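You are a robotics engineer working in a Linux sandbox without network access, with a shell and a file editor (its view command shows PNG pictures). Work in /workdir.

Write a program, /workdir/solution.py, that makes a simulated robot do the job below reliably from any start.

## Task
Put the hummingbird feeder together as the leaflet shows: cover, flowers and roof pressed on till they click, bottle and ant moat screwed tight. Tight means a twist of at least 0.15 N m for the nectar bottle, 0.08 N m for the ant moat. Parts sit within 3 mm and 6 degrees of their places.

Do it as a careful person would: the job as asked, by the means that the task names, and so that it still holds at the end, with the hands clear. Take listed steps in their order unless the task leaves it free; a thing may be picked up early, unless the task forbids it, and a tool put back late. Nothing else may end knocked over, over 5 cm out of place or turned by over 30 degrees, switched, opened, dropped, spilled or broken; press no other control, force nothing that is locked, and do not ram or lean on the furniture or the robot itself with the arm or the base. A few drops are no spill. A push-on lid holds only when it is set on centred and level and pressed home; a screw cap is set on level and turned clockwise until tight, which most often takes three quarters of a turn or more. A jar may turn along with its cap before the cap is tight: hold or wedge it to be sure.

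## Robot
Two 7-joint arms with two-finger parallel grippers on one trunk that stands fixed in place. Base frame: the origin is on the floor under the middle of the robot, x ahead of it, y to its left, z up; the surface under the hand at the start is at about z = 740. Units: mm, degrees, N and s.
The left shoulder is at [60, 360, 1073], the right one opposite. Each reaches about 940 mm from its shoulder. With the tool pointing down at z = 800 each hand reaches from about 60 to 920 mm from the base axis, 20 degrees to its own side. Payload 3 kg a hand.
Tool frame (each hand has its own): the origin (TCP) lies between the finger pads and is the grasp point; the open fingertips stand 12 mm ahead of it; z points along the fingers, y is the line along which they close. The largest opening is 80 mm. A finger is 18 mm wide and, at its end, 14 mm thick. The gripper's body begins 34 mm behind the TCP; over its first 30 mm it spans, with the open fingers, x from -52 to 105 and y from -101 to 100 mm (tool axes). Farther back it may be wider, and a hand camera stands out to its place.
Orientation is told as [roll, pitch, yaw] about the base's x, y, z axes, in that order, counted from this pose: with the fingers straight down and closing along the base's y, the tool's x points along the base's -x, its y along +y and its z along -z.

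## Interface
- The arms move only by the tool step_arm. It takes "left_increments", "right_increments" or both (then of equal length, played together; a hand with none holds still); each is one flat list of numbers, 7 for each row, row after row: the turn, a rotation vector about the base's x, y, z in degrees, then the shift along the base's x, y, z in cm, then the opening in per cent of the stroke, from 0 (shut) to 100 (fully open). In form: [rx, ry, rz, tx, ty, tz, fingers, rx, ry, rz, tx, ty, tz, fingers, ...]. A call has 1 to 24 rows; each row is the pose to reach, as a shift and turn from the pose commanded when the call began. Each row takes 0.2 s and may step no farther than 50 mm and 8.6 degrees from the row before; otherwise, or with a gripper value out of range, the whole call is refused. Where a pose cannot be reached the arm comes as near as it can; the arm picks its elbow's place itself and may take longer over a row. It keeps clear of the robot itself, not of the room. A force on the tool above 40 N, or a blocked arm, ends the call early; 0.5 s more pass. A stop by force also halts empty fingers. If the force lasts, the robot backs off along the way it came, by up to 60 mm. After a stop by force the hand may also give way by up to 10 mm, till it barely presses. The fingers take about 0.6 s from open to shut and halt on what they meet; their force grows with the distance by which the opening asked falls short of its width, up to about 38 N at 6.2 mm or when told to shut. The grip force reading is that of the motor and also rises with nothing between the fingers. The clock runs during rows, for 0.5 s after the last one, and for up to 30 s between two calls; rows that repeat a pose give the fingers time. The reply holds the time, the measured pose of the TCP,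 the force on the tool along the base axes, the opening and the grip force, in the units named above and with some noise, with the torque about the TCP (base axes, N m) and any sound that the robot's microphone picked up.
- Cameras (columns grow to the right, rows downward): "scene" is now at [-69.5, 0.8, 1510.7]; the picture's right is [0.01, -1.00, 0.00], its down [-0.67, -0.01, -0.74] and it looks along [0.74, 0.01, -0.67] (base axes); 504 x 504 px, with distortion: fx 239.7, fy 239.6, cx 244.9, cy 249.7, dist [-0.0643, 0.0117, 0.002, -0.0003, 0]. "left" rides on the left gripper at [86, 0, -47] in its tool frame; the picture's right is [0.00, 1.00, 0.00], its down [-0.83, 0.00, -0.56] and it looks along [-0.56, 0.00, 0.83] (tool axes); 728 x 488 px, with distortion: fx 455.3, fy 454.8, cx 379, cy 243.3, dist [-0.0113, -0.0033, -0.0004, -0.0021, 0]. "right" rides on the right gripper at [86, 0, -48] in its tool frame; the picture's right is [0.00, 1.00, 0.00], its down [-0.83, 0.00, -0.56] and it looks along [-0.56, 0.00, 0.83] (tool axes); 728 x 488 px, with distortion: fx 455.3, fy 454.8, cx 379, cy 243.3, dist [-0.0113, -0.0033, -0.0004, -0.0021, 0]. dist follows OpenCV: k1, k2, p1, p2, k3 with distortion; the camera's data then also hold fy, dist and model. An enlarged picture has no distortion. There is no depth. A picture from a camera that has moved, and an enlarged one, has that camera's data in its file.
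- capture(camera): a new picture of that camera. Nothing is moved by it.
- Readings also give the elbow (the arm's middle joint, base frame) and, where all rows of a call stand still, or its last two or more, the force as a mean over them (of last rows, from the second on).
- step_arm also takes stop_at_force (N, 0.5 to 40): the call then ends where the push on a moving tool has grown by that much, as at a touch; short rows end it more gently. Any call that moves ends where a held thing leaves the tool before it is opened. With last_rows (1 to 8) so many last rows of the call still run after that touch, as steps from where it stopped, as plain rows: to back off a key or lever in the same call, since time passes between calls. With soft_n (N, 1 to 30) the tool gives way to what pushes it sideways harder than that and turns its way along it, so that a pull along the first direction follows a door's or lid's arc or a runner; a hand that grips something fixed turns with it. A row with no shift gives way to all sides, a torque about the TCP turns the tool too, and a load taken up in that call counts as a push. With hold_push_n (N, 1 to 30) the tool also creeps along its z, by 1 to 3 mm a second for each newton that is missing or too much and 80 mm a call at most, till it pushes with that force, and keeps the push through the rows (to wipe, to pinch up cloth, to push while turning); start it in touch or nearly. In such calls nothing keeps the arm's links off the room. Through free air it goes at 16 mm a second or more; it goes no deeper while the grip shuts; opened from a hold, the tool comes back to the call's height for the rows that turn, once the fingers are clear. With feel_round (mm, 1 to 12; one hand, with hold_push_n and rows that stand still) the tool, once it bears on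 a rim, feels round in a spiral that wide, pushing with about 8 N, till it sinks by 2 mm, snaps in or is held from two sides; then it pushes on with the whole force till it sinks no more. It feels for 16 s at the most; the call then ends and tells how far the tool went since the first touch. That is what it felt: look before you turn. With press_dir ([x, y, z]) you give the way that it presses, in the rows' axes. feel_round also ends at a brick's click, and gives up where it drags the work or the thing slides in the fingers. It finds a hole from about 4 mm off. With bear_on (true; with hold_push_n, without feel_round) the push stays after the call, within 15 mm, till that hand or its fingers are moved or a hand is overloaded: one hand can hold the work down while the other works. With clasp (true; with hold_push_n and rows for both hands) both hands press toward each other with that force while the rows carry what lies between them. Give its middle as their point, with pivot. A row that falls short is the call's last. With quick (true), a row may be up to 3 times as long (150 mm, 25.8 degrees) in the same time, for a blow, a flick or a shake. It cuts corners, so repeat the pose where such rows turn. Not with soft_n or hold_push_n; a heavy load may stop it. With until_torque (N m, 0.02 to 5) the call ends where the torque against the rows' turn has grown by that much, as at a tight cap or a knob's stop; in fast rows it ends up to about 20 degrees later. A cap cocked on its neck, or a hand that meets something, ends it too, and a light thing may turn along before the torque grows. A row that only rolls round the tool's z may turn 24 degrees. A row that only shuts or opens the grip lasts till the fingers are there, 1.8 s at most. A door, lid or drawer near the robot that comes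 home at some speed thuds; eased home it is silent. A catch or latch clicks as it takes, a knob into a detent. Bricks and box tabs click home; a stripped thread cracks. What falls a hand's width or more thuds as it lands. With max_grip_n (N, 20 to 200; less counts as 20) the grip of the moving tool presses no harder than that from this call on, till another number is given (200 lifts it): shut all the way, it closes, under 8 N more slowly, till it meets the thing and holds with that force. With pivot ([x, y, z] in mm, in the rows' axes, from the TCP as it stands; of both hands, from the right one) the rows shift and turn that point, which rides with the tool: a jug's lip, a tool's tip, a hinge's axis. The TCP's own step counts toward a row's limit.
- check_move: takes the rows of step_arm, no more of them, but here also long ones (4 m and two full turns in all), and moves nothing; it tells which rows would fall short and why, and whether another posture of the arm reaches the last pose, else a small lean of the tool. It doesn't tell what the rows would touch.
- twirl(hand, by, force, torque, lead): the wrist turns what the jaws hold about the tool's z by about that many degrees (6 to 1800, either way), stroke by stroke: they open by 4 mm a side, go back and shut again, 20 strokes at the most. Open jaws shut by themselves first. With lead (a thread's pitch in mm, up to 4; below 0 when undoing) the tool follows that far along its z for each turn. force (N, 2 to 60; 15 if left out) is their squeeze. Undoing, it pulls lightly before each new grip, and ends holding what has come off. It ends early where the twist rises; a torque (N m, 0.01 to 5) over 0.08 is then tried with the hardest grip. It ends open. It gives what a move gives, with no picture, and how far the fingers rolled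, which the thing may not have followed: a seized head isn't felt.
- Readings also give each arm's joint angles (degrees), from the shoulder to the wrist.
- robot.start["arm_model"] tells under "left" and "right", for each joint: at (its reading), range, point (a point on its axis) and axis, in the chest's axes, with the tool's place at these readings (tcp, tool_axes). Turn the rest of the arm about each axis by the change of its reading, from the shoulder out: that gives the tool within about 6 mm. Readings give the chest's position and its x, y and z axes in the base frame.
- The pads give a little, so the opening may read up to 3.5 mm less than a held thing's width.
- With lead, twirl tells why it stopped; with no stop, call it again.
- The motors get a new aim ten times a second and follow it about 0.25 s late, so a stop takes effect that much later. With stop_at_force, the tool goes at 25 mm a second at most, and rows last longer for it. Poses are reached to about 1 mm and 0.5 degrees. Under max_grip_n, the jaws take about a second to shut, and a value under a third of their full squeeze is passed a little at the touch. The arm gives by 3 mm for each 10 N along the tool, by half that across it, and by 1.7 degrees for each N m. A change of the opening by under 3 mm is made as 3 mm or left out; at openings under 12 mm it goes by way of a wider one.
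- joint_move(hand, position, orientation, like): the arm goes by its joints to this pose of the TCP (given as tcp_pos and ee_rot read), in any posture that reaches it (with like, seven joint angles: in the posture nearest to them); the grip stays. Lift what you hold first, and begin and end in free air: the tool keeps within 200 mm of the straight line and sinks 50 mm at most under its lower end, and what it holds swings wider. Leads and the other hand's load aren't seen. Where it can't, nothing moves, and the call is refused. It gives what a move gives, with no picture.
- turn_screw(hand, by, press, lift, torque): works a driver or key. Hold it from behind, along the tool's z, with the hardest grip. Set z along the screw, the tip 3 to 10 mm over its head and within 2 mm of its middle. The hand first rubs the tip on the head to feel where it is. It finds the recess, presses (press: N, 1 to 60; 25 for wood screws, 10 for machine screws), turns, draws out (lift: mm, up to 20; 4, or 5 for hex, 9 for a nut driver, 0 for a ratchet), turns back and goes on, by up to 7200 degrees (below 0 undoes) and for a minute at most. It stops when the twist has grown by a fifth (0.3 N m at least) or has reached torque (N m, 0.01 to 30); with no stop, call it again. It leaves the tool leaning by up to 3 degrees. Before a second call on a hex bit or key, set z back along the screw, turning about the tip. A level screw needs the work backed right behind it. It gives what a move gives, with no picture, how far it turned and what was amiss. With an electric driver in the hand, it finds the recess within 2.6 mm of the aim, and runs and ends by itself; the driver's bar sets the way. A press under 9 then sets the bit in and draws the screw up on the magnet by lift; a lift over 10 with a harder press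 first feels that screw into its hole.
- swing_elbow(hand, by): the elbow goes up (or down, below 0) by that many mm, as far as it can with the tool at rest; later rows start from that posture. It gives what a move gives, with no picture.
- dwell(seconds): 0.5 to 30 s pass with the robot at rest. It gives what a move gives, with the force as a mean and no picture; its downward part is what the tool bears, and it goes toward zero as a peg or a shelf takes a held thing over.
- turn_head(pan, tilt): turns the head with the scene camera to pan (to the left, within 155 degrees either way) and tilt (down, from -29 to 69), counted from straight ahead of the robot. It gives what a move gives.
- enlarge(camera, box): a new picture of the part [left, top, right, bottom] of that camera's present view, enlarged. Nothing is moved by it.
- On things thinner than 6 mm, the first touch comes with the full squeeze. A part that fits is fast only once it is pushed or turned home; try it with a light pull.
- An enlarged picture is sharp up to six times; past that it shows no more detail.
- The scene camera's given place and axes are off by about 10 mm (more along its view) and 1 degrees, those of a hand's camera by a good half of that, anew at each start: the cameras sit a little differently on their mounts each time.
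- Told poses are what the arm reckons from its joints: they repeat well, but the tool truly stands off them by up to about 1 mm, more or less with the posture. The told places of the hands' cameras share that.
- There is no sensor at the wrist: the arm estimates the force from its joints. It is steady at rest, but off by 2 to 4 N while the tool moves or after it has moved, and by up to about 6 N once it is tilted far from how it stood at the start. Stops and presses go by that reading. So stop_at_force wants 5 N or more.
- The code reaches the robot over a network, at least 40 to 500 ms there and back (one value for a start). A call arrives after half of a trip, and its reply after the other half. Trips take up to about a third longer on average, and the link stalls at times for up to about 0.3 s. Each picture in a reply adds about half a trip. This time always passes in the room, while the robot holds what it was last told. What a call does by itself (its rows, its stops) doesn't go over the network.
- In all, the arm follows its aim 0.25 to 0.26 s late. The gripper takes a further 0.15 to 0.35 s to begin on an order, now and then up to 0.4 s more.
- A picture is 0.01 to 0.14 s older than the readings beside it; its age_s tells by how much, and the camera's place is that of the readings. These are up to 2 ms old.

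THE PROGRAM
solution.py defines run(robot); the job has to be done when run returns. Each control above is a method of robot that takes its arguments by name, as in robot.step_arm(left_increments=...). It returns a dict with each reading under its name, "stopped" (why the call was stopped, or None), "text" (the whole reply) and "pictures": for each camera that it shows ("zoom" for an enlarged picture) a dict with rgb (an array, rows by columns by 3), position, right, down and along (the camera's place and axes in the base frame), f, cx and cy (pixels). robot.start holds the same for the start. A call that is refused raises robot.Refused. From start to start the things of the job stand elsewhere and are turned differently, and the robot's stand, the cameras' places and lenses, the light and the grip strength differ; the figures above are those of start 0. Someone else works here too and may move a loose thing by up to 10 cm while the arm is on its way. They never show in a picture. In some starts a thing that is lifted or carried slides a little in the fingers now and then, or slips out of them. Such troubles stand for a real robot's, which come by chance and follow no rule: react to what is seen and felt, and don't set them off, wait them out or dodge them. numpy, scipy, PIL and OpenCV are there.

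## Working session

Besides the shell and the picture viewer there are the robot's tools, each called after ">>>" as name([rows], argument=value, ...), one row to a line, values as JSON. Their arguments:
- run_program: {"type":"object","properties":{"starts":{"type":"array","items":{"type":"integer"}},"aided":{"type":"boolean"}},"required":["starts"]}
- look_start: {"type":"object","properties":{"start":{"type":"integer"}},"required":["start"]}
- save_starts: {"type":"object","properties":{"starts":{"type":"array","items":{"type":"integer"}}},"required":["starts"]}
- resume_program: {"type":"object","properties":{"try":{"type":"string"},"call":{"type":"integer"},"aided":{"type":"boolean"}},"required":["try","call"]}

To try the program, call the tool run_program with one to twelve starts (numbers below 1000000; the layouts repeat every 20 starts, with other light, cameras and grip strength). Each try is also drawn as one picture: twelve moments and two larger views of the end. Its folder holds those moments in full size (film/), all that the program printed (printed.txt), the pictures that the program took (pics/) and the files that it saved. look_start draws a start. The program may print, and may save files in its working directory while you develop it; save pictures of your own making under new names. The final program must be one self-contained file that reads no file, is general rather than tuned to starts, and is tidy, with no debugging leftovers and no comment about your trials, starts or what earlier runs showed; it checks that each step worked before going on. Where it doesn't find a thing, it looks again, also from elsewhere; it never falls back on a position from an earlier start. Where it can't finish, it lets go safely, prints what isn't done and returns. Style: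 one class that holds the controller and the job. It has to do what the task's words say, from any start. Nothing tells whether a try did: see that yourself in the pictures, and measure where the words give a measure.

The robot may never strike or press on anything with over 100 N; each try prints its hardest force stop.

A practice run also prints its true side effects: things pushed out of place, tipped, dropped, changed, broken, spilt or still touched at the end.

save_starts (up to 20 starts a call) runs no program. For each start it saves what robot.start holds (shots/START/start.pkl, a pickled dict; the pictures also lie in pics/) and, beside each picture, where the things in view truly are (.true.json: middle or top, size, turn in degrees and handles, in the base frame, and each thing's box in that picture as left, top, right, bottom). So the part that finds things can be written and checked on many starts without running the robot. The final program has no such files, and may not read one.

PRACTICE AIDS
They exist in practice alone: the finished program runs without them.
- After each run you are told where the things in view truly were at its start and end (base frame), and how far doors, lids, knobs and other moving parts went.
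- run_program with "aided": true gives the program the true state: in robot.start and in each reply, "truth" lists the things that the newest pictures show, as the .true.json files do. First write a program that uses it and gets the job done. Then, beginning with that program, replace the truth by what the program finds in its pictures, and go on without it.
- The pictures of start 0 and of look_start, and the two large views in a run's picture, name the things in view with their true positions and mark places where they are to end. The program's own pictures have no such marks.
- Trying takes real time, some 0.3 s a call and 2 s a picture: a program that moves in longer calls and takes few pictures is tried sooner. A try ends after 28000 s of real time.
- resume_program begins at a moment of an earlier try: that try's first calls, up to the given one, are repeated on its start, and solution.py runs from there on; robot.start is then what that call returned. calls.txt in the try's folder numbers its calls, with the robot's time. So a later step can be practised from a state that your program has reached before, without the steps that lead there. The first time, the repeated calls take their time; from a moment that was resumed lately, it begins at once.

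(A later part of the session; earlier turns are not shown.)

```bash
cd /workdir; sed -n 116,398p runs/046_start117/log.txt | grep -v " bear " | cut -c1-230
```

```text
 242.3 c92  ===== plug_in flower
 242.3 c92    plan left flower [533.  -12.8 739.1] T0.7 y20 m0.84 cost6.1 open40 slant1 pitch0 gz19.4 tw13
 248.1 c94    LOOK 26 left [534.6 -11.4 869.5] tw13 sl0 j7 -37.8 cpu125
 248.1 c94    observe True flower [535.6 -13.  746.9] T0.0 y17 m0.91
 248.1 c94    observe True flower [523.8 -90.3 745. ] T0.0 y23 m0.92
 248.1 c94    plan left flower [535.6 -13.  746.9] T0.0 y17 m0.91 cost8.1 open40 slant0 pitch0 gz19.4 tw10
 252.1 c96    LOOK 27 left [535.8 -12.8 800.9] tw11 sl0 j7 -40.7 cpu127
 252.1 c96    observe True flower [535.6 -13.  746.7] T0.0 y17 m0.91
 252.1 c96    plan left flower [535.6 -13.  746.7] T0.0 y17 m0.91 cost8.0 open40 slant0 pitch0 gz19.4 tw11
 257.7 c98    ARM left {'stop_at_force': 7} [535.3, -12.8, 766.0] [0.1, -0.2, -72.9] F [0.2, 3.1, -0.6] M [-0.11, -0.05, 0.11] w 40.1 []
 258.8 c99    ARM left {} [535.4, -12.9, 766.1] [0.1, -0.2, -72.4] F [0.6, 3.1, -0.1] M [-0.08, 0.0, 0.06] w 28.3 []
 262.5 c102     LOOK 28 left [493.5 106.6 849.3] tw10 sl0 j7 -40.8 cpu129
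 262.5 c102     held True m0.78 flower [493.6 106.5 830.4] T0.2 y26 m0.91 change [0.  0.1 0.4] [0.1 0.  1.5]
 262.5 c102     feeder True cover [462.2 130.2 768. ] T0.0 y-36 m0.84 merit 0.82
 269.6 c105    ARM left {'stop_at_force': 7} [494.9, 107.3, 796.6] [0.0, -0.5, -67.1] F [-0.5, 1.7, 0.4] M [0.02, -0.13, 0.08] w 28.3 ['stopped in row 10 (left hand): touch']
 269.6 c105   delivered flower [495.  107.1 777.7] T0.2 y24 m0.91 over seat [0.7 0.  1.7]
 271.0 c106   ARM left {} [493.8, 107.1, 796.7] [0.0, -0.5, -67.1] F [0.3, 1.1, -0.6] M [0.06, -0.1, 0.11] w 37.4 []
 274.4 c109    LOOK 29 left [497.2  98.5 905.5] tw9 sl0 j7 -38.9 cpu130
 274.4 c109    feeder True cover [461.6 130.2 768. ] T0.0 y-35 m0.84 merit 0.82
 274.4 c109    measure True [-0.2  0.1  2.8] flower [493.6 107.5 778.8] T0.3 y-49 m0.67
 281.1 c111    ARM left {'stop_at_force': 7} [493.8, 107.0, 814.1] [0.1, 0.1, -66.5] F [-0.7, 0.8, 1.4] M [-0.12, 0.05, 0.07] w 0.0 ['stopped in row 12 (left hand): touch']
 283.4 c113     ARM left {} [493.9, 107.1, 812.7] [0.0, 0.2, -66.5] F [-1.0, 1.3, 12.3] M [-0.12, 0.01, -0.02] w 0.0 ['heard: snap']
 288.0 c117    LOOK 30 left [497.4  98.8 905.1] tw9 sl0 j7 -38.5 cpu131
 288.0 c117    feeder True cover [461.5 130.1 768. ] T0.0 y-35 m0.84 merit 0.83
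 288.0 c117    measure True [ 0.2 -0.1  1.1] flower [494.  107.2 777. ] T0.6 y-49 m0.74
 288.0 c117  ===== plug_in flower
 288.0 c117    plan left flower [523.8 -90.3 745. ] T0.0 y23 m0.92 cost6.9 open40 slant0 pitch0 gz19.4 tw22
 292.7 c119    LOOK 31 left [524.2 -90.  874.3] tw22 sl0 j7 -27.7 cpu133
 292.7 c119    observe True flower [524.5 -90.5 744.7] T0.0 y22 m0.92
 292.7 c119    observe True flower [ 522.8 -191.1  745.3] T0.0 y-23 m0.90
 292.7 c119    plan left flower [524.5 -90.5 744.7] T0.0 y22 m0.92 cost6.9 open40 slant0 pitch0 gz19.4 tw22
 296.8 c121    LOOK 32 left [525.  -90.  799.3] tw22 sl0 j7 -29.0 cpu136
 296.8 c121    observe True flower [524.6 -90.9 743.9] T0.0 y23 m0.92
 296.8 c121    plan left flower [524.6 -90.8 744. ] T0.0 y23 m0.92 cost6.9 open40 slant0 pitch0 gz19.4 tw22
 302.7 c123    ARM left {'stop_at_force': 7} [524.4, -90.8, 768.3] [0.1, 0.1, -67.2] F [1.2, 1.5, 1.3] M [0.09, 0.1, 0.11] w 40.1 ['stopped in row 9 (left hand): touch']
 304.2 c124    ARM left {'stop_at_force': 7} [524.4, -90.8, 768.2] [0.0, 0.1, -67.2] F [-1.4, 4.7, 9.8] M [0.24, -0.06, 0.21] w 40.1 ['stopped in row 4 (left hand): touch']
 304.2 c124    RAISE fetch RuntimeError('the fingers met something at the flower')
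 305.9 c125    plan left flower [ 522.8 -191.1  745.3] T0.0 y-23 m0.90 cost7.8 open40 slant0 pitch0 gz19.4 tw18
 308.6 c127    LOOK 33 left [ 522.7 -190.7  875.1] tw18 sl0 j7 -30.3 cpu138
 308.6 c127    observe True flower [ 523.1 -191.5  744.6] T0.0 y-23 m0.93
 308.6 c127    observe True moat [ 617.1 -230.2  744.4] T0.0 y-0 m0.83
 308.6 c127    observe True flower [ 535.  -237.1  747. ] T0.0 y-34 m0.92
 308.6 c127    plan left flower [ 523.1 -191.5  744.6] T0.0 y-23 m0.93 cost7.6 open40 slant0 pitch0 gz19.4 tw18
 313.5 c129    LOOK 34 left [ 524.  -191.6  798.8] tw18 sl0 j7 -31.0 cpu141
 313.5 c129    observe True flower [ 523.4 -191.6  744.5] T0.0 y-23 m0.91
 313.5 c129    plan left flower [ 523.2 -191.5  744.6] T0.0 y-23 m0.91 cost7.6 open40 slant0 pitch0 gz19.4 tw18
 319.1 c131    ARM left {'stop_at_force': 7} [523.0, -191.8, 768.1] [0.1, -0.3, -76.8] F [-1.5, 0.4, 0.4] M [0.09, -0.2, 0.16] w 40.1 ['stopped in row 9 (left hand): touch']
 319.1 c131    RAISE fetch RuntimeError('the fingers met something at the flower')
 320.8 c132    plan left flower [377.  -27.4 734.3] T2.0 y-23 m0.88 cost7.7 open40 slant2 pitch0 gz23.4 tw18
 325.2 c134    LOOK 35 left [376.8 -22.8 867.3] tw18 sl2 j7 -30.4 cpu143
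 325.2 c134    observe True flower [378.7 -21.6 740.2] T0.0 y-26 m0.94
 325.2 c134    plan left flower [378.7 -21.6 740.2] T0.0 y-26 m0.94 cost5.5 open40 slant0 pitch0 gz19.4 tw15
 328.4 c136    LOOK 36 left [378.4 -21.3 794.8] tw15 sl0 j7 -35.2 cpu144
 328.4 c136    observe True flower [378.7 -21.2 740.6] T0.0 y-25 m0.92
 328.4 c136    plan left flower [378.7 -21.4 740.5] T0.0 y-26 m0.92 cost5.4 open40 slant0 pitch0 gz19.4 tw16
 334.0 c138    ARM left {'stop_at_force': 7} [379.1, -21.4, 759.8] [-0.1, 0.3, -79.6] F [-0.1, 0.5, -0.1] M [0.13, -0.12, 0.06] w 40.1 []
 335.3 c139    ARM left {} [379.0, -21.4, 759.8] [-0.1, 0.3, -79.6] F [-0.1, 0.4, 0.0] M [0.14, -0.1, 0.06] w 28.3 []
 339.6 c142     LOOK 37 left [493.4 153.9 849.6] tw-43 sl0 j7 -89.7 cpu146
 339.6 c142     held True m0.78 flower [493.5 154.1 830.8] T0.0 y-59 m0.92 change [-0.1  0.2  0.5] [0.1 0.  0.2]
 339.6 c142     feeder True cover [462.1 130.6 768. ] T0.0 y-35 m0.84 merit 0.73
 346.8 c145    ARM left {'stop_at_force': 7} [494.3, 154.1, 795.7] [-0.1, 0.3, -113.7] F [1.7, 0.7, -2.4] M [0.05, 0.16, 0.01] w 28.3 ['heard: snap', 'stopped in row 10 (left hand): touch']
 346.8 c145   delivered flower [494.5 154.3 776.9] T0.1 y-59 m0.92 over seat [0.7 0.1 1. ]
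 348.1 c146   ARM left {} [494.2, 154.0, 796.7] [-0.1, 0.3, -113.7] F [2.2, 1.0, 0.3] M [0.03, 0.21, -0.03] w 37.4 []
 351.5 c149    LOOK 38 left [489.6 145.3 905.8] tw-42 sl0 j7 -87.7 cpu147
 351.5 c149    feeder True cover [462.8 130.6 768. ] T0.0 y-35 m0.84 merit 0.74
 351.5 c149    measure True [0.5 0.8 2.1] flower [494.9 155.  778.1] T0.4 y-60 m0.67
 351.5 c149  ===== plug_in flower
 351.5 c149    plan left flower [524.6 -90.8 744. ] T0.0 y23 m0.92 cost6.6 open40 slant0 pitch0 gz19.4 tw-14
 356.1 c151    LOOK 39 left [524.  -90.3 873.1] tw-14 sl0 j7 -61.0 cpu148
 356.1 c151    observe True flower [524.7 -90.6 744.3] T0.0 y23 m0.92
 356.1 c151    observe True flower [ 523.  -191.3  744.6] T0.0 y-23 m0.90
 356.1 c151    plan left flower [524.7 -90.6 744.3] T0.0 y23 m0.92 cost6.4 open40 slant0 pitch0 gz19.4 tw-14
 360.1 c153    LOOK 40 left [524.5 -90.8 799.4] tw-14 sl0 j7 -60.5 cpu151
 360.1 c153    observe True flower [524.9 -90.2 744.7] T0.0 y23 m0.92
 360.1 c153    plan left flower [524.8 -90.4 744.6] T0.0 y23 m0.92 cost6.4 open40 slant0 pitch0 gz19.4 tw-14
 365.8 c155    ARM left {'stop_at_force': 7} [524.7, -90.5, 764.0] [-0.1, 0.0, -102.9] F [0.0, 2.0, -0.7] M [-0.01, -0.13, 0.11] w 40.5 []
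 367.1 c156    ARM left {} [524.6, -90.5, 764.1] [-0.1, 0.0, -102.9] F [0.0, 2.0, -0.7] M [0.0, -0.12, 0.11] w 28.3 []
 371.8 c159     LOOK 41 left [449.5 168.2 849.8] tw0 sl0 j7 -48.6 cpu152
 371.8 c159     held True m0.70 flower [449.5 168.5 830.7] T0.0 y55 m0.92 change [0.2 0.1 0.4] [ 0.1 -0.1  0.1]
 371.8 c159     feeder True cover [461.7 130.7 768. ] T0.0 y-36 m0.84 merit 0.68
 379.1 c162    ARM left {'stop_at_force': 7} [449.7, 167.6, 796.3] [0.0, -0.1, -71.9] F [-0.1, 1.0, -1.4] M [-0.02, -0.06, 0.12] w 28.3 ['heard: snap', 'stopped in row 10 (left hand): touch']
 379.1 c162   delivered flower [449.7 167.9 777.2] T0.1 y54 m0.92 over seat [ 0.2 -0.3  1.2]
 380.4 c163   ARM left {} [449.9, 167.5, 797.4] [0.0, -0.1, -71.9] F [0.0, 0.1, -0.4] M [0.04, 0.01, 0.11] w 38.4 []
 383.8 c166    LOOK 42 left [453.1 159.7 906. ] tw0 sl0 j7 -44.6 cpu153
 383.8 c166    feeder True cover [462.3 129.9 768. ] T0.0 y-35 m0.84 merit 0.67
 383.8 c166    measure True [-0.3  0.7  2.2] flower [449.4 168.  778.1] T0.3 y-18 m0.54
 383.8 c166  ===== plug_in flower
 383.8 c166    plan left flower [ 523.  -191.3  744.6] T0.0 y-23 m0.90 cost8.0 open40 slant0 pitch0 gz19.4 tw18
 389.2 c168    LOOK 43 left [ 522.3 -190.8  874. ] tw19 sl0 j7 -28.4 cpu155
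 389.2 c168    observe True flower [ 522.8 -191.6  744.5] T0.0 y-23 m0.92
 389.2 c168    observe True moat [ 616.8 -230.5  743.9] T0.0 y0 m0.82
 389.2 c168    observe True flower [ 534.7 -237.4  746.7] T0.0 y-34 m0.92
 389.2 c168    plan left flower [ 522.8 -191.6  744.5] T0.0 y-23 m0.92 cost7.9 open40 slant0 pitch0 gz19.4 tw18
 394.0 c170    LOOK 44 left [ 523.3 -191.5  799.2] tw18 sl0 j7 -30.0 cpu158
 394.0 c170    observe True flower [ 523.1 -191.4  744.6] T0.0 y-23 m0.92
 394.0 c170    plan left flower [ 523.  -191.5  744.6] T0.0 y-23 m0.92 cost7.9 open40 slant0 pitch0 gz19.4 tw18
 399.9 c172    ARM left {'stop_at_force': 7} [523.1, -191.6, 768.1] [0.0, -0.2, -76.9] F [-0.3, 0.8, 1.3] M [0.0, 0.06, 0.1] w 41.0 ['stopped in row 9 (left hand): touch']
 399.9 c172    RAISE fetch RuntimeError('the fingers met something at the flower')
 401.6 c173    plan right flower [ 534.7 -237.4  746.7] T0.0 y-34 m0.92 cost10.4 open40 slant0 pitch0 gz19.4 tw-4
 411.8 c177    LOOK 45 right [ 535.1 -237.6  876.4] tw-4 sl0 j7 -26.6 cpu160
 411.8 c177    observe True flower [ 538.3 -234.3  740.1] T0.0 y-33 m0.90
 411.8 c177    observe True moat [ 619.4 -226.4  739. ] T0.0 y-0 m0.83
 411.8 c177    observe True flower [ 525.3 -189.6  737.3] T0.0 y-21 m0.89
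 411.8 c177    plan right flower [ 538.3 -234.3  740.1] T0.0 y-33 m0.90 cost5.5 open40 slant0 pitch0 gz19.4 tw-3
 416.9 c179    LOOK 46 right [ 538.2 -234.1  794.4] tw-3 sl0 j7 -14.8 cpu164
 416.9 c179    observe True flower [ 537.9 -233.6  741. ] T0.0 y-32 m0.88
 416.9 c179    plan right flower [ 538.  -234.1  740.8] T0.0 y-32 m0.88 cost5.5 open40 slant0 pitch0 gz19.4 tw-2
 422.6 c181    ARM right {'stop_at_force': 7} [538.5, -233.7, 760.4] [-0.1, 0.0, 57.5] F [1.2, 3.0, 1.9] M [-0.4, 0.18, 0.15] w 40.1 []
 423.9 c182    ARM right {} [538.5, -233.7, 760.5] [-0.1, 0.0, 58.0] F [0.7, 2.8, 2.6] M [-0.43, 0.07, 0.06] w 29.4 []
 429.0 c185     LOOK 47 right [424.  129.9 849.8] tw-67 sl0 j7 41.9 cpu165
 429.0 c185     held True m0.56 flower [423.3 129.8 831.1] T0.7 y-57 m0.88 change [-0.2 -0.   0.9] [-0.4  0.   1.8]
 429.0 c185     feeder True cover [461.4 131.6 768. ] T0.0 y-32 m0.84 merit 0.59
 436.1 c188    ARM right {'stop_at_force': 7} [422.7, 129.2, 799.0] [0.0, -0.3, 32.0] F [0.9, 2.2, 0.7] M [-0.23, -0.02, 0.01] w 29.4 ['stopped in row 9 (right hand): touch']
 437.6 c189    ARM right {'stop_at_force': 7} [422.6, 129.3, 799.0] [-0.3, -0.1, 32.3] F [-0.5, 2.7, 2.2] M [-0.31, -0.13, 0.0] w 29.4 ['stopped in row 4 (right hand): touch']
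 437.6 c189   delivered flower [422.  129.1 780.3] T0.3 y-56 m0.88 over seat [ 0.1 -0.1  4.3]
 439.1 c190   ARM right {} [422.8, 129.4, 799.0] [-0.4, -0.4, 32.4] F [-0.4, 0.8, 1.0] M [-0.21, -0.01, -0.06] w 37.4 []
 442.6 c193    LOOK 48 right [429.7 134.3 905.1] tw-66 sl0 j7 37.7 cpu167
 442.6 c193    feeder True cover [463.6 131.6 768. ] T0.0 y-34 m0.84 merit 0.59
 442.6 c193    measure False [ 4.1  1.3 -1.5] flower [428.2 131.3 774.5] T0.7 y-70 m0.24
 445.9 c195    LOOK 49 right [433.5 133.6 905.2] tw-80 sl0 j7 50.2 cpu168
 445.9 c195    feeder True cover [464.  130.8 768. ] T0.0 y-34 m0.84 merit 0.58
 445.9 c195    measure False [ 2.9  2.5 -1.7] flower [427.4 131.8 774.2] T3.1 y-8 m0.26
 453.8 c198    LOOK 50 right [415.2 130.  905.1] tw80 sl0 j7 -94.5 cpu170
 453.8 c198    feeder True cover [461.6 130.9 768. ] T0.0 y-34 m0.84 merit 0.67
 453.8 c198    measure False [6.7 0.7 0.2] flower [428.8 130.  776.1] T2.5 y-15 m0.24
 453.8 c198    RAISE inspect RuntimeError('the flower is not on its place')
 453.8 c198    FORGET flower [422.3 129.2 780.3] T0.3 y-58 m0.88
 457.1 c199    ARM right {} [415.2, 129.9, 904.9] [0.0, -0.3, 178.4] F [2.4, 2.0, -0.3] M [-0.37, 0.14, -0.05] w 40.5 []
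 460.3 c202     LOOK 51 right [473.7 129.7 949.8] tw80 sl0 j7 -99.1 cpu171
 460.3 c202     measure False [ 4.1  0.5 -4.5] flower [426.3 129.8 771.5] T3.3 y-33 m0.25
 460.3 c202    search_feeder ['flower [ 525.3 -189.6  737.3] T0.0 y-21 m0.89', 'flower [448.3 167.4 772.6] T1.5 y-17 m0.66']
 460.3 c202    plan right flower [ 525.3 -189.6  737.3] T0.0 y-21 m0.89 cost7.0 open40 slant0 pitch0 gz19.4 tw112
 472.6 c204    LOOK 52 right [ 525.  -189.8  866.8] tw112 sl0 j7 -121.5 cpu180
 472.6 c204    observe True flower [ 521.3 -192.3  737.6] T0.0 y-21 m0.91
 472.6 c204    plan right flower [ 521.3 -192.3  737.6] T0.0 y-21 m0.91 cost6.8 open40 slant0 pitch0 gz19.4 tw112
 476.5 c206    LOOK 53 right [ 520.8 -192.1  792. ] tw112 sl0 j7 -114.7 cpu182
 476.5 c206    observe True flower [ 520.3 -192.7  738.1] T0.0 y-21 m0.88
 476.5 c206    plan right flower [ 520.9 -192.5  737.9] T0.0 y-21 m0.88 cost6.9 open40 slant0 pitch0 gz19.4 tw76
 480.8 c208    LOOK 54 right [ 521.4 -192.5  792.5] tw76 sl0 j7 -80.9 cpu184
 480.8 c208    observe True flower [ 521.1 -190.1  738.4] T0.0 y-20 m0.91
 480.8 c208    plan right flower [ 521.1 -190.9  738.7] T0.0 y-21 m0.91 cost6.3 open40 slant0 pitch0 gz19.4 tw76
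 486.8 c210    ARM right {'stop_at_force': 7} [521.6, -190.9, 769.0] [0.0, -0.1, 140.9] F [2.4, 4.0, 3.3] M [-0.56, 0.36, 0.1] w 40.5 ['stopped in row 7 (right hand): touch']
 488.1 c211    ARM right {'stop_at_force': 7} [521.7, -190.8, 769.0] [0.0, -0.1, 140.9] F [2.8, 1.7, 1.6] M [-0.22, 0.36, -0.05] w 40.5 ['stopped in row 3 (right hand): touch']
 488.1 c211    RAISE fetch RuntimeError('the fingers met something at the flower')
 489.9 c212    plan right flower [ 521.1 -190.9  738.7] T0.0 y-21 m0.91 cost7.6 open40 slant0 pitch0 gz19.4 tw-32
 494.1 c214    LOOK 55 right [ 520.4 -190.8  867.5] tw-32 sl0 j7 5.7 cpu186
 494.1 c214    observe True flower [ 527.7 -190.3  737.3] T0.0 y-21 m0.92
 494.1 c214    observe True moat [ 621.7 -226.8  738.5] T0.0 y0 m0.83
 494.1 c214    plan right flower [ 527.7 -190.3  737.3] T0.0 y-21 m0.92 cost6.1 open40 slant0 pitch0 gz19.4 tw-32
 498.8 c216    LOOK 56 right [ 527.  -190.3  790.9] tw-32 sl0 j7 15.6 cpu189
 498.8 c216    observe True flower [ 527.6 -189.9  738. ] T0.0 y-21 m0.90
 498.8 c216    plan right flower [ 527.6 -190.1  737.8] T0.0 y-21 m0.90 cost5.9 open40 slant0 pitch0 gz19.4 tw-32
 505.0 c218    ARM right {'stop_at_force': 7} [528.1, -189.4, 757.5] [-0.2, 0.1, 33.2] F [1.3, 1.3, 2.0] M [-0.22, 0.13, 0.01] w 40.5 []
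 506.3 c219    ARM right {} [527.3, -189.7, 757.5] [0.3, -0.1, 33.2] F [1.3, 2.5, 1.7] M [-0.39, 0.23, 0.02] w 29.6 []
 510.9 c222     LOOK 57 right [422.2 129.6 850. ] tw-66 sl1 j7 44.0 cpu192
 510.9 c222     held True m0.52 flower [422.1 129.8 831.7] T0.5 y-24 m0.90 change [-0.1  0.   1.4] [-0.4  0.3 -2. ]
 510.9 c222     feeder True cover [463.5 132.1 768. ] T0.0 y-36 m0.84 merit 0.55
 517.0 c225    ARM right {'stop_at_force': 7} [425.5, 132.0, 817.5] [-0.3, -1.2, 31.8] F [0.8, 1.9, 4.4] M [-0.29, -0.12, 0.0] w 29.6 ['stopped in row 4 (right hand): touch']
 518.5 c226    ARM right {'stop_at_force': 7} [425.1, 132.0, 817.8] [0.3, -0.5, 32.2] F [1.5, 0.3, 2.3] M [-0.1, 0.07, -0.04] w 29.6 ['stopped in row 4 (right hand): touch']
 518.5 c227    LOOK 58 right [425.1 132.  817.8] tw-66 sl1 j7 45.9 cpu193
 518.5 c227    held True m0.64 flower [424.9 132.3 799.7] T0.6 y-22 m0.90 change [-0.2  0.   0.2] [-0.4  0.3  2. ]
 522.0 c230     LOOK 59 right [424.1 131.1 848.3] tw-68 sl1 j7 46.0 cpu194
 522.0 c230     held True m0.65 flower [423.9 131.5 830.1] T0.8 y-24 m0.90 change [-0.1  0.1 -0.1] [-0.2  0.3 -0.2]
 522.0 c230     feeder True cover [463.4 132.6 768. ] T0.0 y-33 m0.84 merit 0.56
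 528.1 c233    ARM right {'stop_at_force': 7} [424.4, 130.6, 811.5] [0.0, -1.9, 33.0] F [1.4, 0.5, 2.5] M [-0.16, 0.11, -0.19] w 29.6 ['stopped in row 4 (right hand): touch']
 529.6 c234    ARM right {'stop_at_force': 7} [424.2, 130.6, 811.6] [0.2, -1.5, 33.0] F [0.5, 1.5, 0.5] M [-0.33, -0.01, -0.02] w 29.6 ['stopped in row 4 (right hand): touch']
 529.6 c235    LOOK 60 right [424.2 130.6 811.6] tw-66 sl2 j7 45.9 cpu195
 529.6 c235    held True m0.78 flower [424.1 131.1 793.8] T0.1 y-23 m0.90 change [-0.1 -0.   0.4] [-0.1 -0.1 -1.3]
 533.0 c238     LOOK 61 right [423.8 129.9 847.4] tw-64 sl1 j7 42.4 cpu195
 533.0 c238     held True m0.74 flower [423.6 130.4 829.4] T0.4 y-22 m0.90 change [-0.   0.  -0.2] [-0.  -0.2 -0.4]
 533.0 c238     feeder True cover [463.  133.5 768. ] T0.0 y-34 m0.84 merit 0.55
 539.8 c241    ARM right {'stop_at_force': 7} [421.6, 130.1, 798.8] [0.6, -1.6, 34.4] F [-0.9, 1.9, 1.1] M [-0.26, 0.04, 0.0] w 29.6 ['stopped in row 8 (right hand): touch']
 541.5 c242    ARM right {'stop_at_force': 7} [421.8, 131.0, 798.8] [0.1, -1.4, 34.4] F [-0.4, 2.2, 0.5] M [-0.34, -0.12, 0.1] w 29.6 ['stopped in row 5 (right hand): touch']
 541.5 c242   delivered flower [421.7 131.5 780.8] T0.3 y-22 m0.90 over seat [-1.8 -0.3  4.8]
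 543.1 c243   ARM right {} [422.0, 130.1, 798.8] [0.1, -1.4, 34.5] F [-0.3, 3.0, 1.0] M [-0.43, -0.03, 0.24] w 37.6 []
 546.5 c246    LOOK 62 right [430.8 137.4 905.6] tw-64 sl0 j7 37.1 cpu197
 546.5 c246    feeder True cover [465.3 133.9 768. ] T0.0 y-35 m0.84 merit 0.64
 546.5 c246    measure False [-4.4 -3.4  4.2] flower [421.4 129.6 780.2] T0.7 y-21 m0.90
 550.2 c248    LOOK 63 right [435.  136.7 905.6] tw-80 sl0 j7 51.5 cpu199
 550.2 c248    feeder True cover [465.8 133.7 767.9] T0.0 y-35 m0.84 merit 0.55
 550.2 c248    measure False [-4.3 -4.   3.5] flower [422.  129.  779.5] T0.4 y-21 m0.91
 558.1 c251    LOOK 64 right [416.8 133.4 905.7] tw79 sl0 j7 -93.0 cpu200
 558.1 c251    feeder True cover [464.  133.2 768. ] T0.0 y-35 m0.84 merit 0.65
 558.1 c251    measure False [-6.5 -3.4  7.2] flower [418.  128.9 783.2] T6.7 y-19 m0.54
 558.1 c251    RAISE inspect RuntimeError('the flower is not on its place')
 558.1 c251    FORGET flower [422.7 132.  780.8] T0.3 y-23 m0.90
 561.4 c252    ARM right {} [416.9, 133.4, 905.7] [0.0, 0.2, 178.5] F [4.1, 1.3, -0.1] M [-0.14, 0.41, 0.06] w 40.7 []
 564.6 c255     LOOK 65 right [476.5 132.2 950. ] tw81 sl0 j7 -97.7 cpu202
 564.6 c255     measure False [-3.  -6.  -0.1] flower [421.6 126.3 775.9] T5.1 y-21 m0.32
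 564.6 c255    search_feeder ['flower [448.3 167.4 772.6] T1.5 y-17 m0.66', 'flower [417.8 127.4 779. ] T3.8 y-21 m0.83']
 564.6 c255    plan right flower [417.8 127.4 779. ] T3.8 y-21 m0.83 cost10.2 open40 slant4 pitch0 gz21.4 tw78
 576.5 c257    LOOK 66 right [409.7 124.4 910.4] tw77 sl4 j7 -88.4 cpu212
 576.5 c257    observe True flower [417.2 128.4 780.3] T0.0 y-21 m0.88
 576.5 c257    observe False flower [448.3 167.4 772.6] T1.5 y-17 m0.66
 576.5 c257    plan right flower [417.2 128.4 780.3] T0.0 y-21 m0.88 cost9.4 open40 slant0 pitch0 gz19.4 tw79
 584.8 c259    LOOK 67 right [416.5 128.7 834.5] tw79 sl0 j7 -89.2 cpu218
 584.8 c259    observe True flower [414.4 128.2 779.3] T0.0 y-20 m0.84
 584.8 c259    plan right flower [414.4 128.2 779.3] T0.0 y-20 m0.84 cost9.6 open40 slant0 pitch0 gz19.4 tw79
 592.7 c261    ARM right {'stop_at_force': 7} [414.5, 128.5, 798.6] [-0.2, -0.1, 178.3] F [1.5, 1.5, 2.6] M [-0.26, 0.17, -0.01] w 40.7 []
 594.0 c262    ARM right {} [414.6, 128.5, 798.8] [0.3, 0.0, 178.3] F [2.2, 1.2, 2.7] M [-0.26, 0.22, 0.21] w 29.3 []
 602.0 c266     LOOK 68 right [424.7 132.4 849.3] tw-67 sl0 j7 43.9 cpu222
 602.0 c266     held True m0.44 flower [424.7 132.7 831.1] T0.2 y-168 m0.84 change [ 0.1 -0.1  1.3] [ 0.1 -0.1 -1.1]
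 602.0 c266     feeder True cover [468.3 133.7 768. ] T0.0 y-33 m0.84 merit 0.53
 608.3 c269    ARM right {'stop_at_force': 7} [430.1, 131.1, 812.1] [0.7, -0.5, 34.2] F [2.8, 2.7, 4.0] M [-0.23, 0.39, 0.12] w 29.3 ['stopped in row 5 (right hand): touch']
 610.0 c270    ARM right {'stop_at_force': 7} [430.0, 131.1, 812.1] [0.5, -0.1, 34.7] F [-0.4, 3.1, 2.1] M [-0.39, 0.02, 0.14] w 29.3 ['stopped in row 5 (right hand): touch']
 610.0 c271    LOOK 69 right [430.  131.1 812.1] tw-63 sl1 j7 41.6 cpu224
 610.0 c271    held True m0.55 flower [429.8 131.4 793.4] T0.5 y-162 m0.84 change [ 0.2 -0.1 -0.5] [ 0.1 -0.4  2.1]
 613.4 c274     LOOK 70 right [428.6 130.4 849. ] tw-60 sl0 j7 36.9 cpu224
 613.4 c274     held True m0.60 flower [428.3 130.6 830.3] T0.7 y-158 m0.84 change [ 0.2 -0.1 -0. ] [ 0.1 -0.5  0.6]
 613.4 c274     feeder True cover [473.1 132.5 768. ] T0.0 y-34 m0.84 merit 0.48
 619.5 c277    ARM right {'stop_at_force': 7} [433.1, 131.7, 811.8] [0.4, -1.5, 36.1] F [1.3, 1.6, 2.0] M [-0.25, 0.09, -0.09] w 29.1 ['stopped in row 4 (right hand): touch']
 621.1 c278    ARM right {'stop_at_force': 7} [433.6, 131.5, 811.5] [0.2, -0.9, 36.1] F [4.1, 2.2, 2.3] M [-0.26, 0.49, 0.14] w 29.1 ['stopped in row 5 (right hand): touch']
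 621.1 c279    LOOK 71 right [433.6 131.5 811.5] tw-62 sl1 j7 40.3 cpu226
 621.1 c279    held True m0.65 flower [433.1 131.8 793.3] T0.6 y-162 m0.84 change [0.3 0.  0.6] [ 0.3 -0.4 -1.8]
 624.5 c282     LOOK 72 right [434.  129.8 847.5] tw-66 sl1 j7 42.1 cpu226
 624.5 c282     held True m0.64 flower [433.3 130.1 829.4] T0.7 y-165 m0.84 change [ 0.2 -0.1  0.1] [-0.  -0.2  1.8]
 624.5 c282     feeder True cover [476.4 130.9 768. ] T0.0 y-33 m0.84 merit 0.52
 630.6 c285    ARM right {'stop_at_force': 7} [435.6, 127.6, 809.1] [0.3, -2.0, 36.9] F [1.4, 1.7, 2.1] M [-0.31, 0.21, 0.03] w 29.1 ['stopped in row 4 (right hand): touch']
 633.3 c286    ARM right {'stop_at_force': 7} [435.6, 127.0, 798.2] [0.6, -1.3, 36.9] F [0.0, 2.3, 2.5] M [-0.39, 0.04, 0.01] w 29.1 ['stopped in row 10 (right hand): touch']
 633.3 c286   delivered flower [434.9 127.4 780.1] T0.4 y-159 m0.84 over seat [-2.  -1.6  4.1]
 634.9 c287   ARM right {} [435.6, 127.0, 798.2] [0.7, -1.3, 36.9] F [0.2, 2.5, 2.0] M [-0.39, 0.04, 0.02] w 38.2 []
 638.3 c290    LOOK 73 right [444.2 134.8 905.5] tw-60 sl0 j7 32.5 cpu228
 638.3 c290    feeder True cover [482.6 131.3 768. ] T0.0 y-35 m0.84 merit 0.58
 638.3 c290    measure False [ 2.3  2.1 -1. ] flower [445.4 132.6 775. ] T3.9 y-70 m0.22
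 642.1 c292    LOOK 74 right [452.  133.3 905. ] tw-79 sl0 j7 49.9 cpu229
 642.1 c292    feeder True cover [481.7 130.3 768. ] T0.0 y-35 m0.84 merit 0.60
 642.1 c292    measure False [1.6 4.9 6.3] flower [443.9 134.6 782.2] T1.9 y-12 m0.22
 649.8 c294     ARM right {} [433.4, 130.1, 905.4] [-0.1, 0.1, 177.2] F [0.9, 2.3, 1.5] M [-0.26, 0.19, 0.03] w 38.2 []
 649.8 c295    LOOK 75 right [433.4 130.1 905.4] tw79 sl0 j7 -94.4 cpu231
 649.8 c295    feeder True cover [480.7 130.1 768. ] T0.0 y-35 m0.84 merit 0.70
 649.8 c295    measure False [-2.3  1.2 -0.1] flower [438.9 130.7 775.9] T3.2 y-65 m0.20
 649.8 c295    RAISE inspect RuntimeError('the flower is not on its place')
 649.8 c295    FORGET flower [439.2 128.  780.1] T0.4 y-161 m0.84
 653.0 c296    ARM right {} [433.4, 130.0, 905.3] [-0.1, 0.1, 177.2] F [0.8, 2.3, 1.5] M [-0.26, 0.18, 0.03] w 41.0 []
 656.3 c299     LOOK 76 right [493.8 129.2 949.9] tw81 sl0 j7 -99.5 cpu232
 656.3 c299     measure False [ 2.8 -4.  -3.1] flower [444.  125.5 772.9] T4.0 y-12 m0.16
 656.3 c299    search_feeder ['flower [448.3 167.4 772.6] T1.5 y-17 m0.66', 'flower [442.7 144.5 781.7] T40.6 y-165 m0.69']
 656.3 c299    plan left flower [442.7 144.5 781.7] T40.6 y-165 m0.69 cost35.8 open40 slant16 pitch42 gz22.8 tw-92
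 679.7 c300     JOINTS [-143.4, 52.8, 130.7, 153.6, -39.2, 72.2, 0.3]
 681.0 c301     JOINTS [-147.7, 54.6, 127.9, 150.6, -41.9, 74.9, 8.7]
 687.7 c304    LOOK 77 left [448.6 109.7 908.2] tw-89 sl16 j7 -125.0 cpu251
 687.7 c304    observe True flower [449.  144.6 789.7] T35.0 y-168 m0.60
 687.7 c304    observe False flower [448.3 167.4 772.6] T1.5 y-17 m0.66
 687.7 c304    plan left flower [449.  144.6 789.7] T35.0 y-168 m0.60 cost19.2 open40 slant8 pitch30 gz24.1 tw-116
 697.5 c306    LOOK 78 left [459.3 135.5 846.7] tw-116 sl8 j7 -161.6 cpu258
 697.5 c306    observe True flower [445.6 145.5 785.5] T42.4 y-165 m0.78
 697.5 c306    plan left flower [445.6 145.5 785.5] T42.4 y-165 m0.78 cost28.4 open40 slant16 pitch36 gz23.5 tw-101
 705.8 c308    LOOK 79 left [457.8 129.9 840.4] tw-101 sl17 j7 -143.1 cpu265
 705.8 c308    observe True flower [445.  145.9 785.5] T43.6 y-164 m0.86
 705.8 c308    plan left flower [445.  145.7 785.6] T43.8 y-164 m0.86 cost28.3 open40 slant17 pitch36 gz23.5 tw-101
 715.9 c310    ARM left {'stop_at_force': 7} [456.3, 139.1, 806.5] [-16.3, -4.9, -179.9] F [1.4, 2.4, 0.5] M [0.07, -0.01, 0.17] w 41.0 []
 717.2 c311    ARM left {} [456.3, 139.1, 806.5] [-16.3, -4.9, -179.9] F [1.4, 2.4, 0.4] M [0.08, 0.0, 0.16] w 27.2 []
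 722.3 c314     LOOK 80 left [436.5 126.4 853.7] tw-53 sl36 j7 -49.9 cpu271
 722.3 c314     held True m0.78 flower [441.2 130.1 829.1] T1.6 y-145 m0.86 change [-0.3 -0.4 -0.6] [-1.5  0.2 -2.2]
 722.3 c314     feeder True cover [483.7 131.2 768. ] T0.0 y-37 m0.84 merit 0.70
 729.1 c317    ARM left {'stop_at_force': 7} [439.5, 128.8, 803.4] [1.7, 36.3, -144.7] F [-3.1, 3.7, 0.4] M [-0.13, -0.32, -0.23] w 27.2 ['heard: snap', 'stopped in row 9 (left hand): touch']
 729.1 c317   delivered flower [444.7 132.1 778.8] T0.3 y-145 m0.86 over seat [0.5 0.3 2.8]
 730.4 c318   ARM left {} [439.5, 128.9, 803.4] [2.1, 36.2, -144.5] F [-2.3, 3.0, -0.3] M [-0.14, -0.35, -0.18] w 37.0 []
 734.8 c321    LOOK 81 left [438.2 123.9 905.9] tw-52 sl0 j7 -96.0 cpu272
 734.8 c321    feeder True cover [484.  131.  767.9] T0.0 y-37 m0.84 merit 0.73
 734.8 c321    measure True [-0.5  0.3  1.6] flower [444.  131.9 777.6] T0.8 y-74 m0.79
 734.8 c321  ===== plug_in flower
 734.8 c321    plan left flower [448.3 167.4 772.6] T1.5 y-17 m0.66 cost61.1 open35 slant2 pitch0 gz25.4 tw-71
 739.2 c323    LOOK 82 left [449.3 164.4 907.4] tw-71 sl1 j7 -111.9 cpu274
 739.2 c323    observe True flower [472.2 170.  777.7] T0.0 y-20 m0.62
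 739.2 c323    plan left flower [472.2 170.  777.7] T0.0 y-20 m0.62 cost8.8 open40 slant0 pitch0 gz21.4 tw-4
 745.0 c325    LOOK 83 left [472.3 169.9 834.1] tw-4 sl0 j7 -71.7 cpu277
 745.0 c325    observe True flower [471.3 170.7 777.3] T0.0 y-20 m0.71
 745.0 c325    plan left flower [471.7 170.1 777.1] T0.0 y-20 m0.71 cost8.0 open40 slant0 pitch0 gz21.4 tw-4
 752.3 c327    ARM left {'stop_at_force': 7} [471.8, 170.3, 798.3] [-0.1, -0.2, -74.0] F [0.0, -1.0, 0.2] M [0.26, -0.19, 0.18] w 40.1 []
 753.6 c328    ARM left {} [471.5, 170.2, 798.3] [0.4, -0.2, -74.0] F [0.5, -1.2, -0.3] M [0.25, -0.09, 0.15] w 28.3 []
 757.8 c331     LOOK 84 left [471.9  94.  851.4] tw-31 sl1 j7 -93.1 cpu280
 757.8 c331     held True m0.78 flower [472.1  93.9 830.2] T0.2 y-54 m0.71 change [0.  0.1 0. ] [0.  0.  0.3]
 757.8 c331     feeder False cover [484.  131.  767.9] T0.0 y-37 m0.84 merit 0.05
 761.3 c333     LOOK 85 left [ 500.3  196.6 1045.7] tw-39 sl0 j7 -70.8 cpu281
 761.3 c333     feeder False cover [484.  131.  767.9] T0.0 y-37 m0.84 merit 0.17
 767.1 c335     LOOK 86 left [ 549.1  150.7 1045.6] tw-95 sl0 j7 -137.5 cpu284
 767.1 c335     feeder False cover [484.  131.  767.9] T0.0 y-37 m0.84 merit 0.18
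 776.5 c338     LOOK 87 left [ 418.8  111.4 1046.2] tw96 sl0 j7 59.7 cpu286
 776.5 c338     feeder False cover [484.  131.  767.9] T0.0 y-37 m0.84 merit 0.19
```

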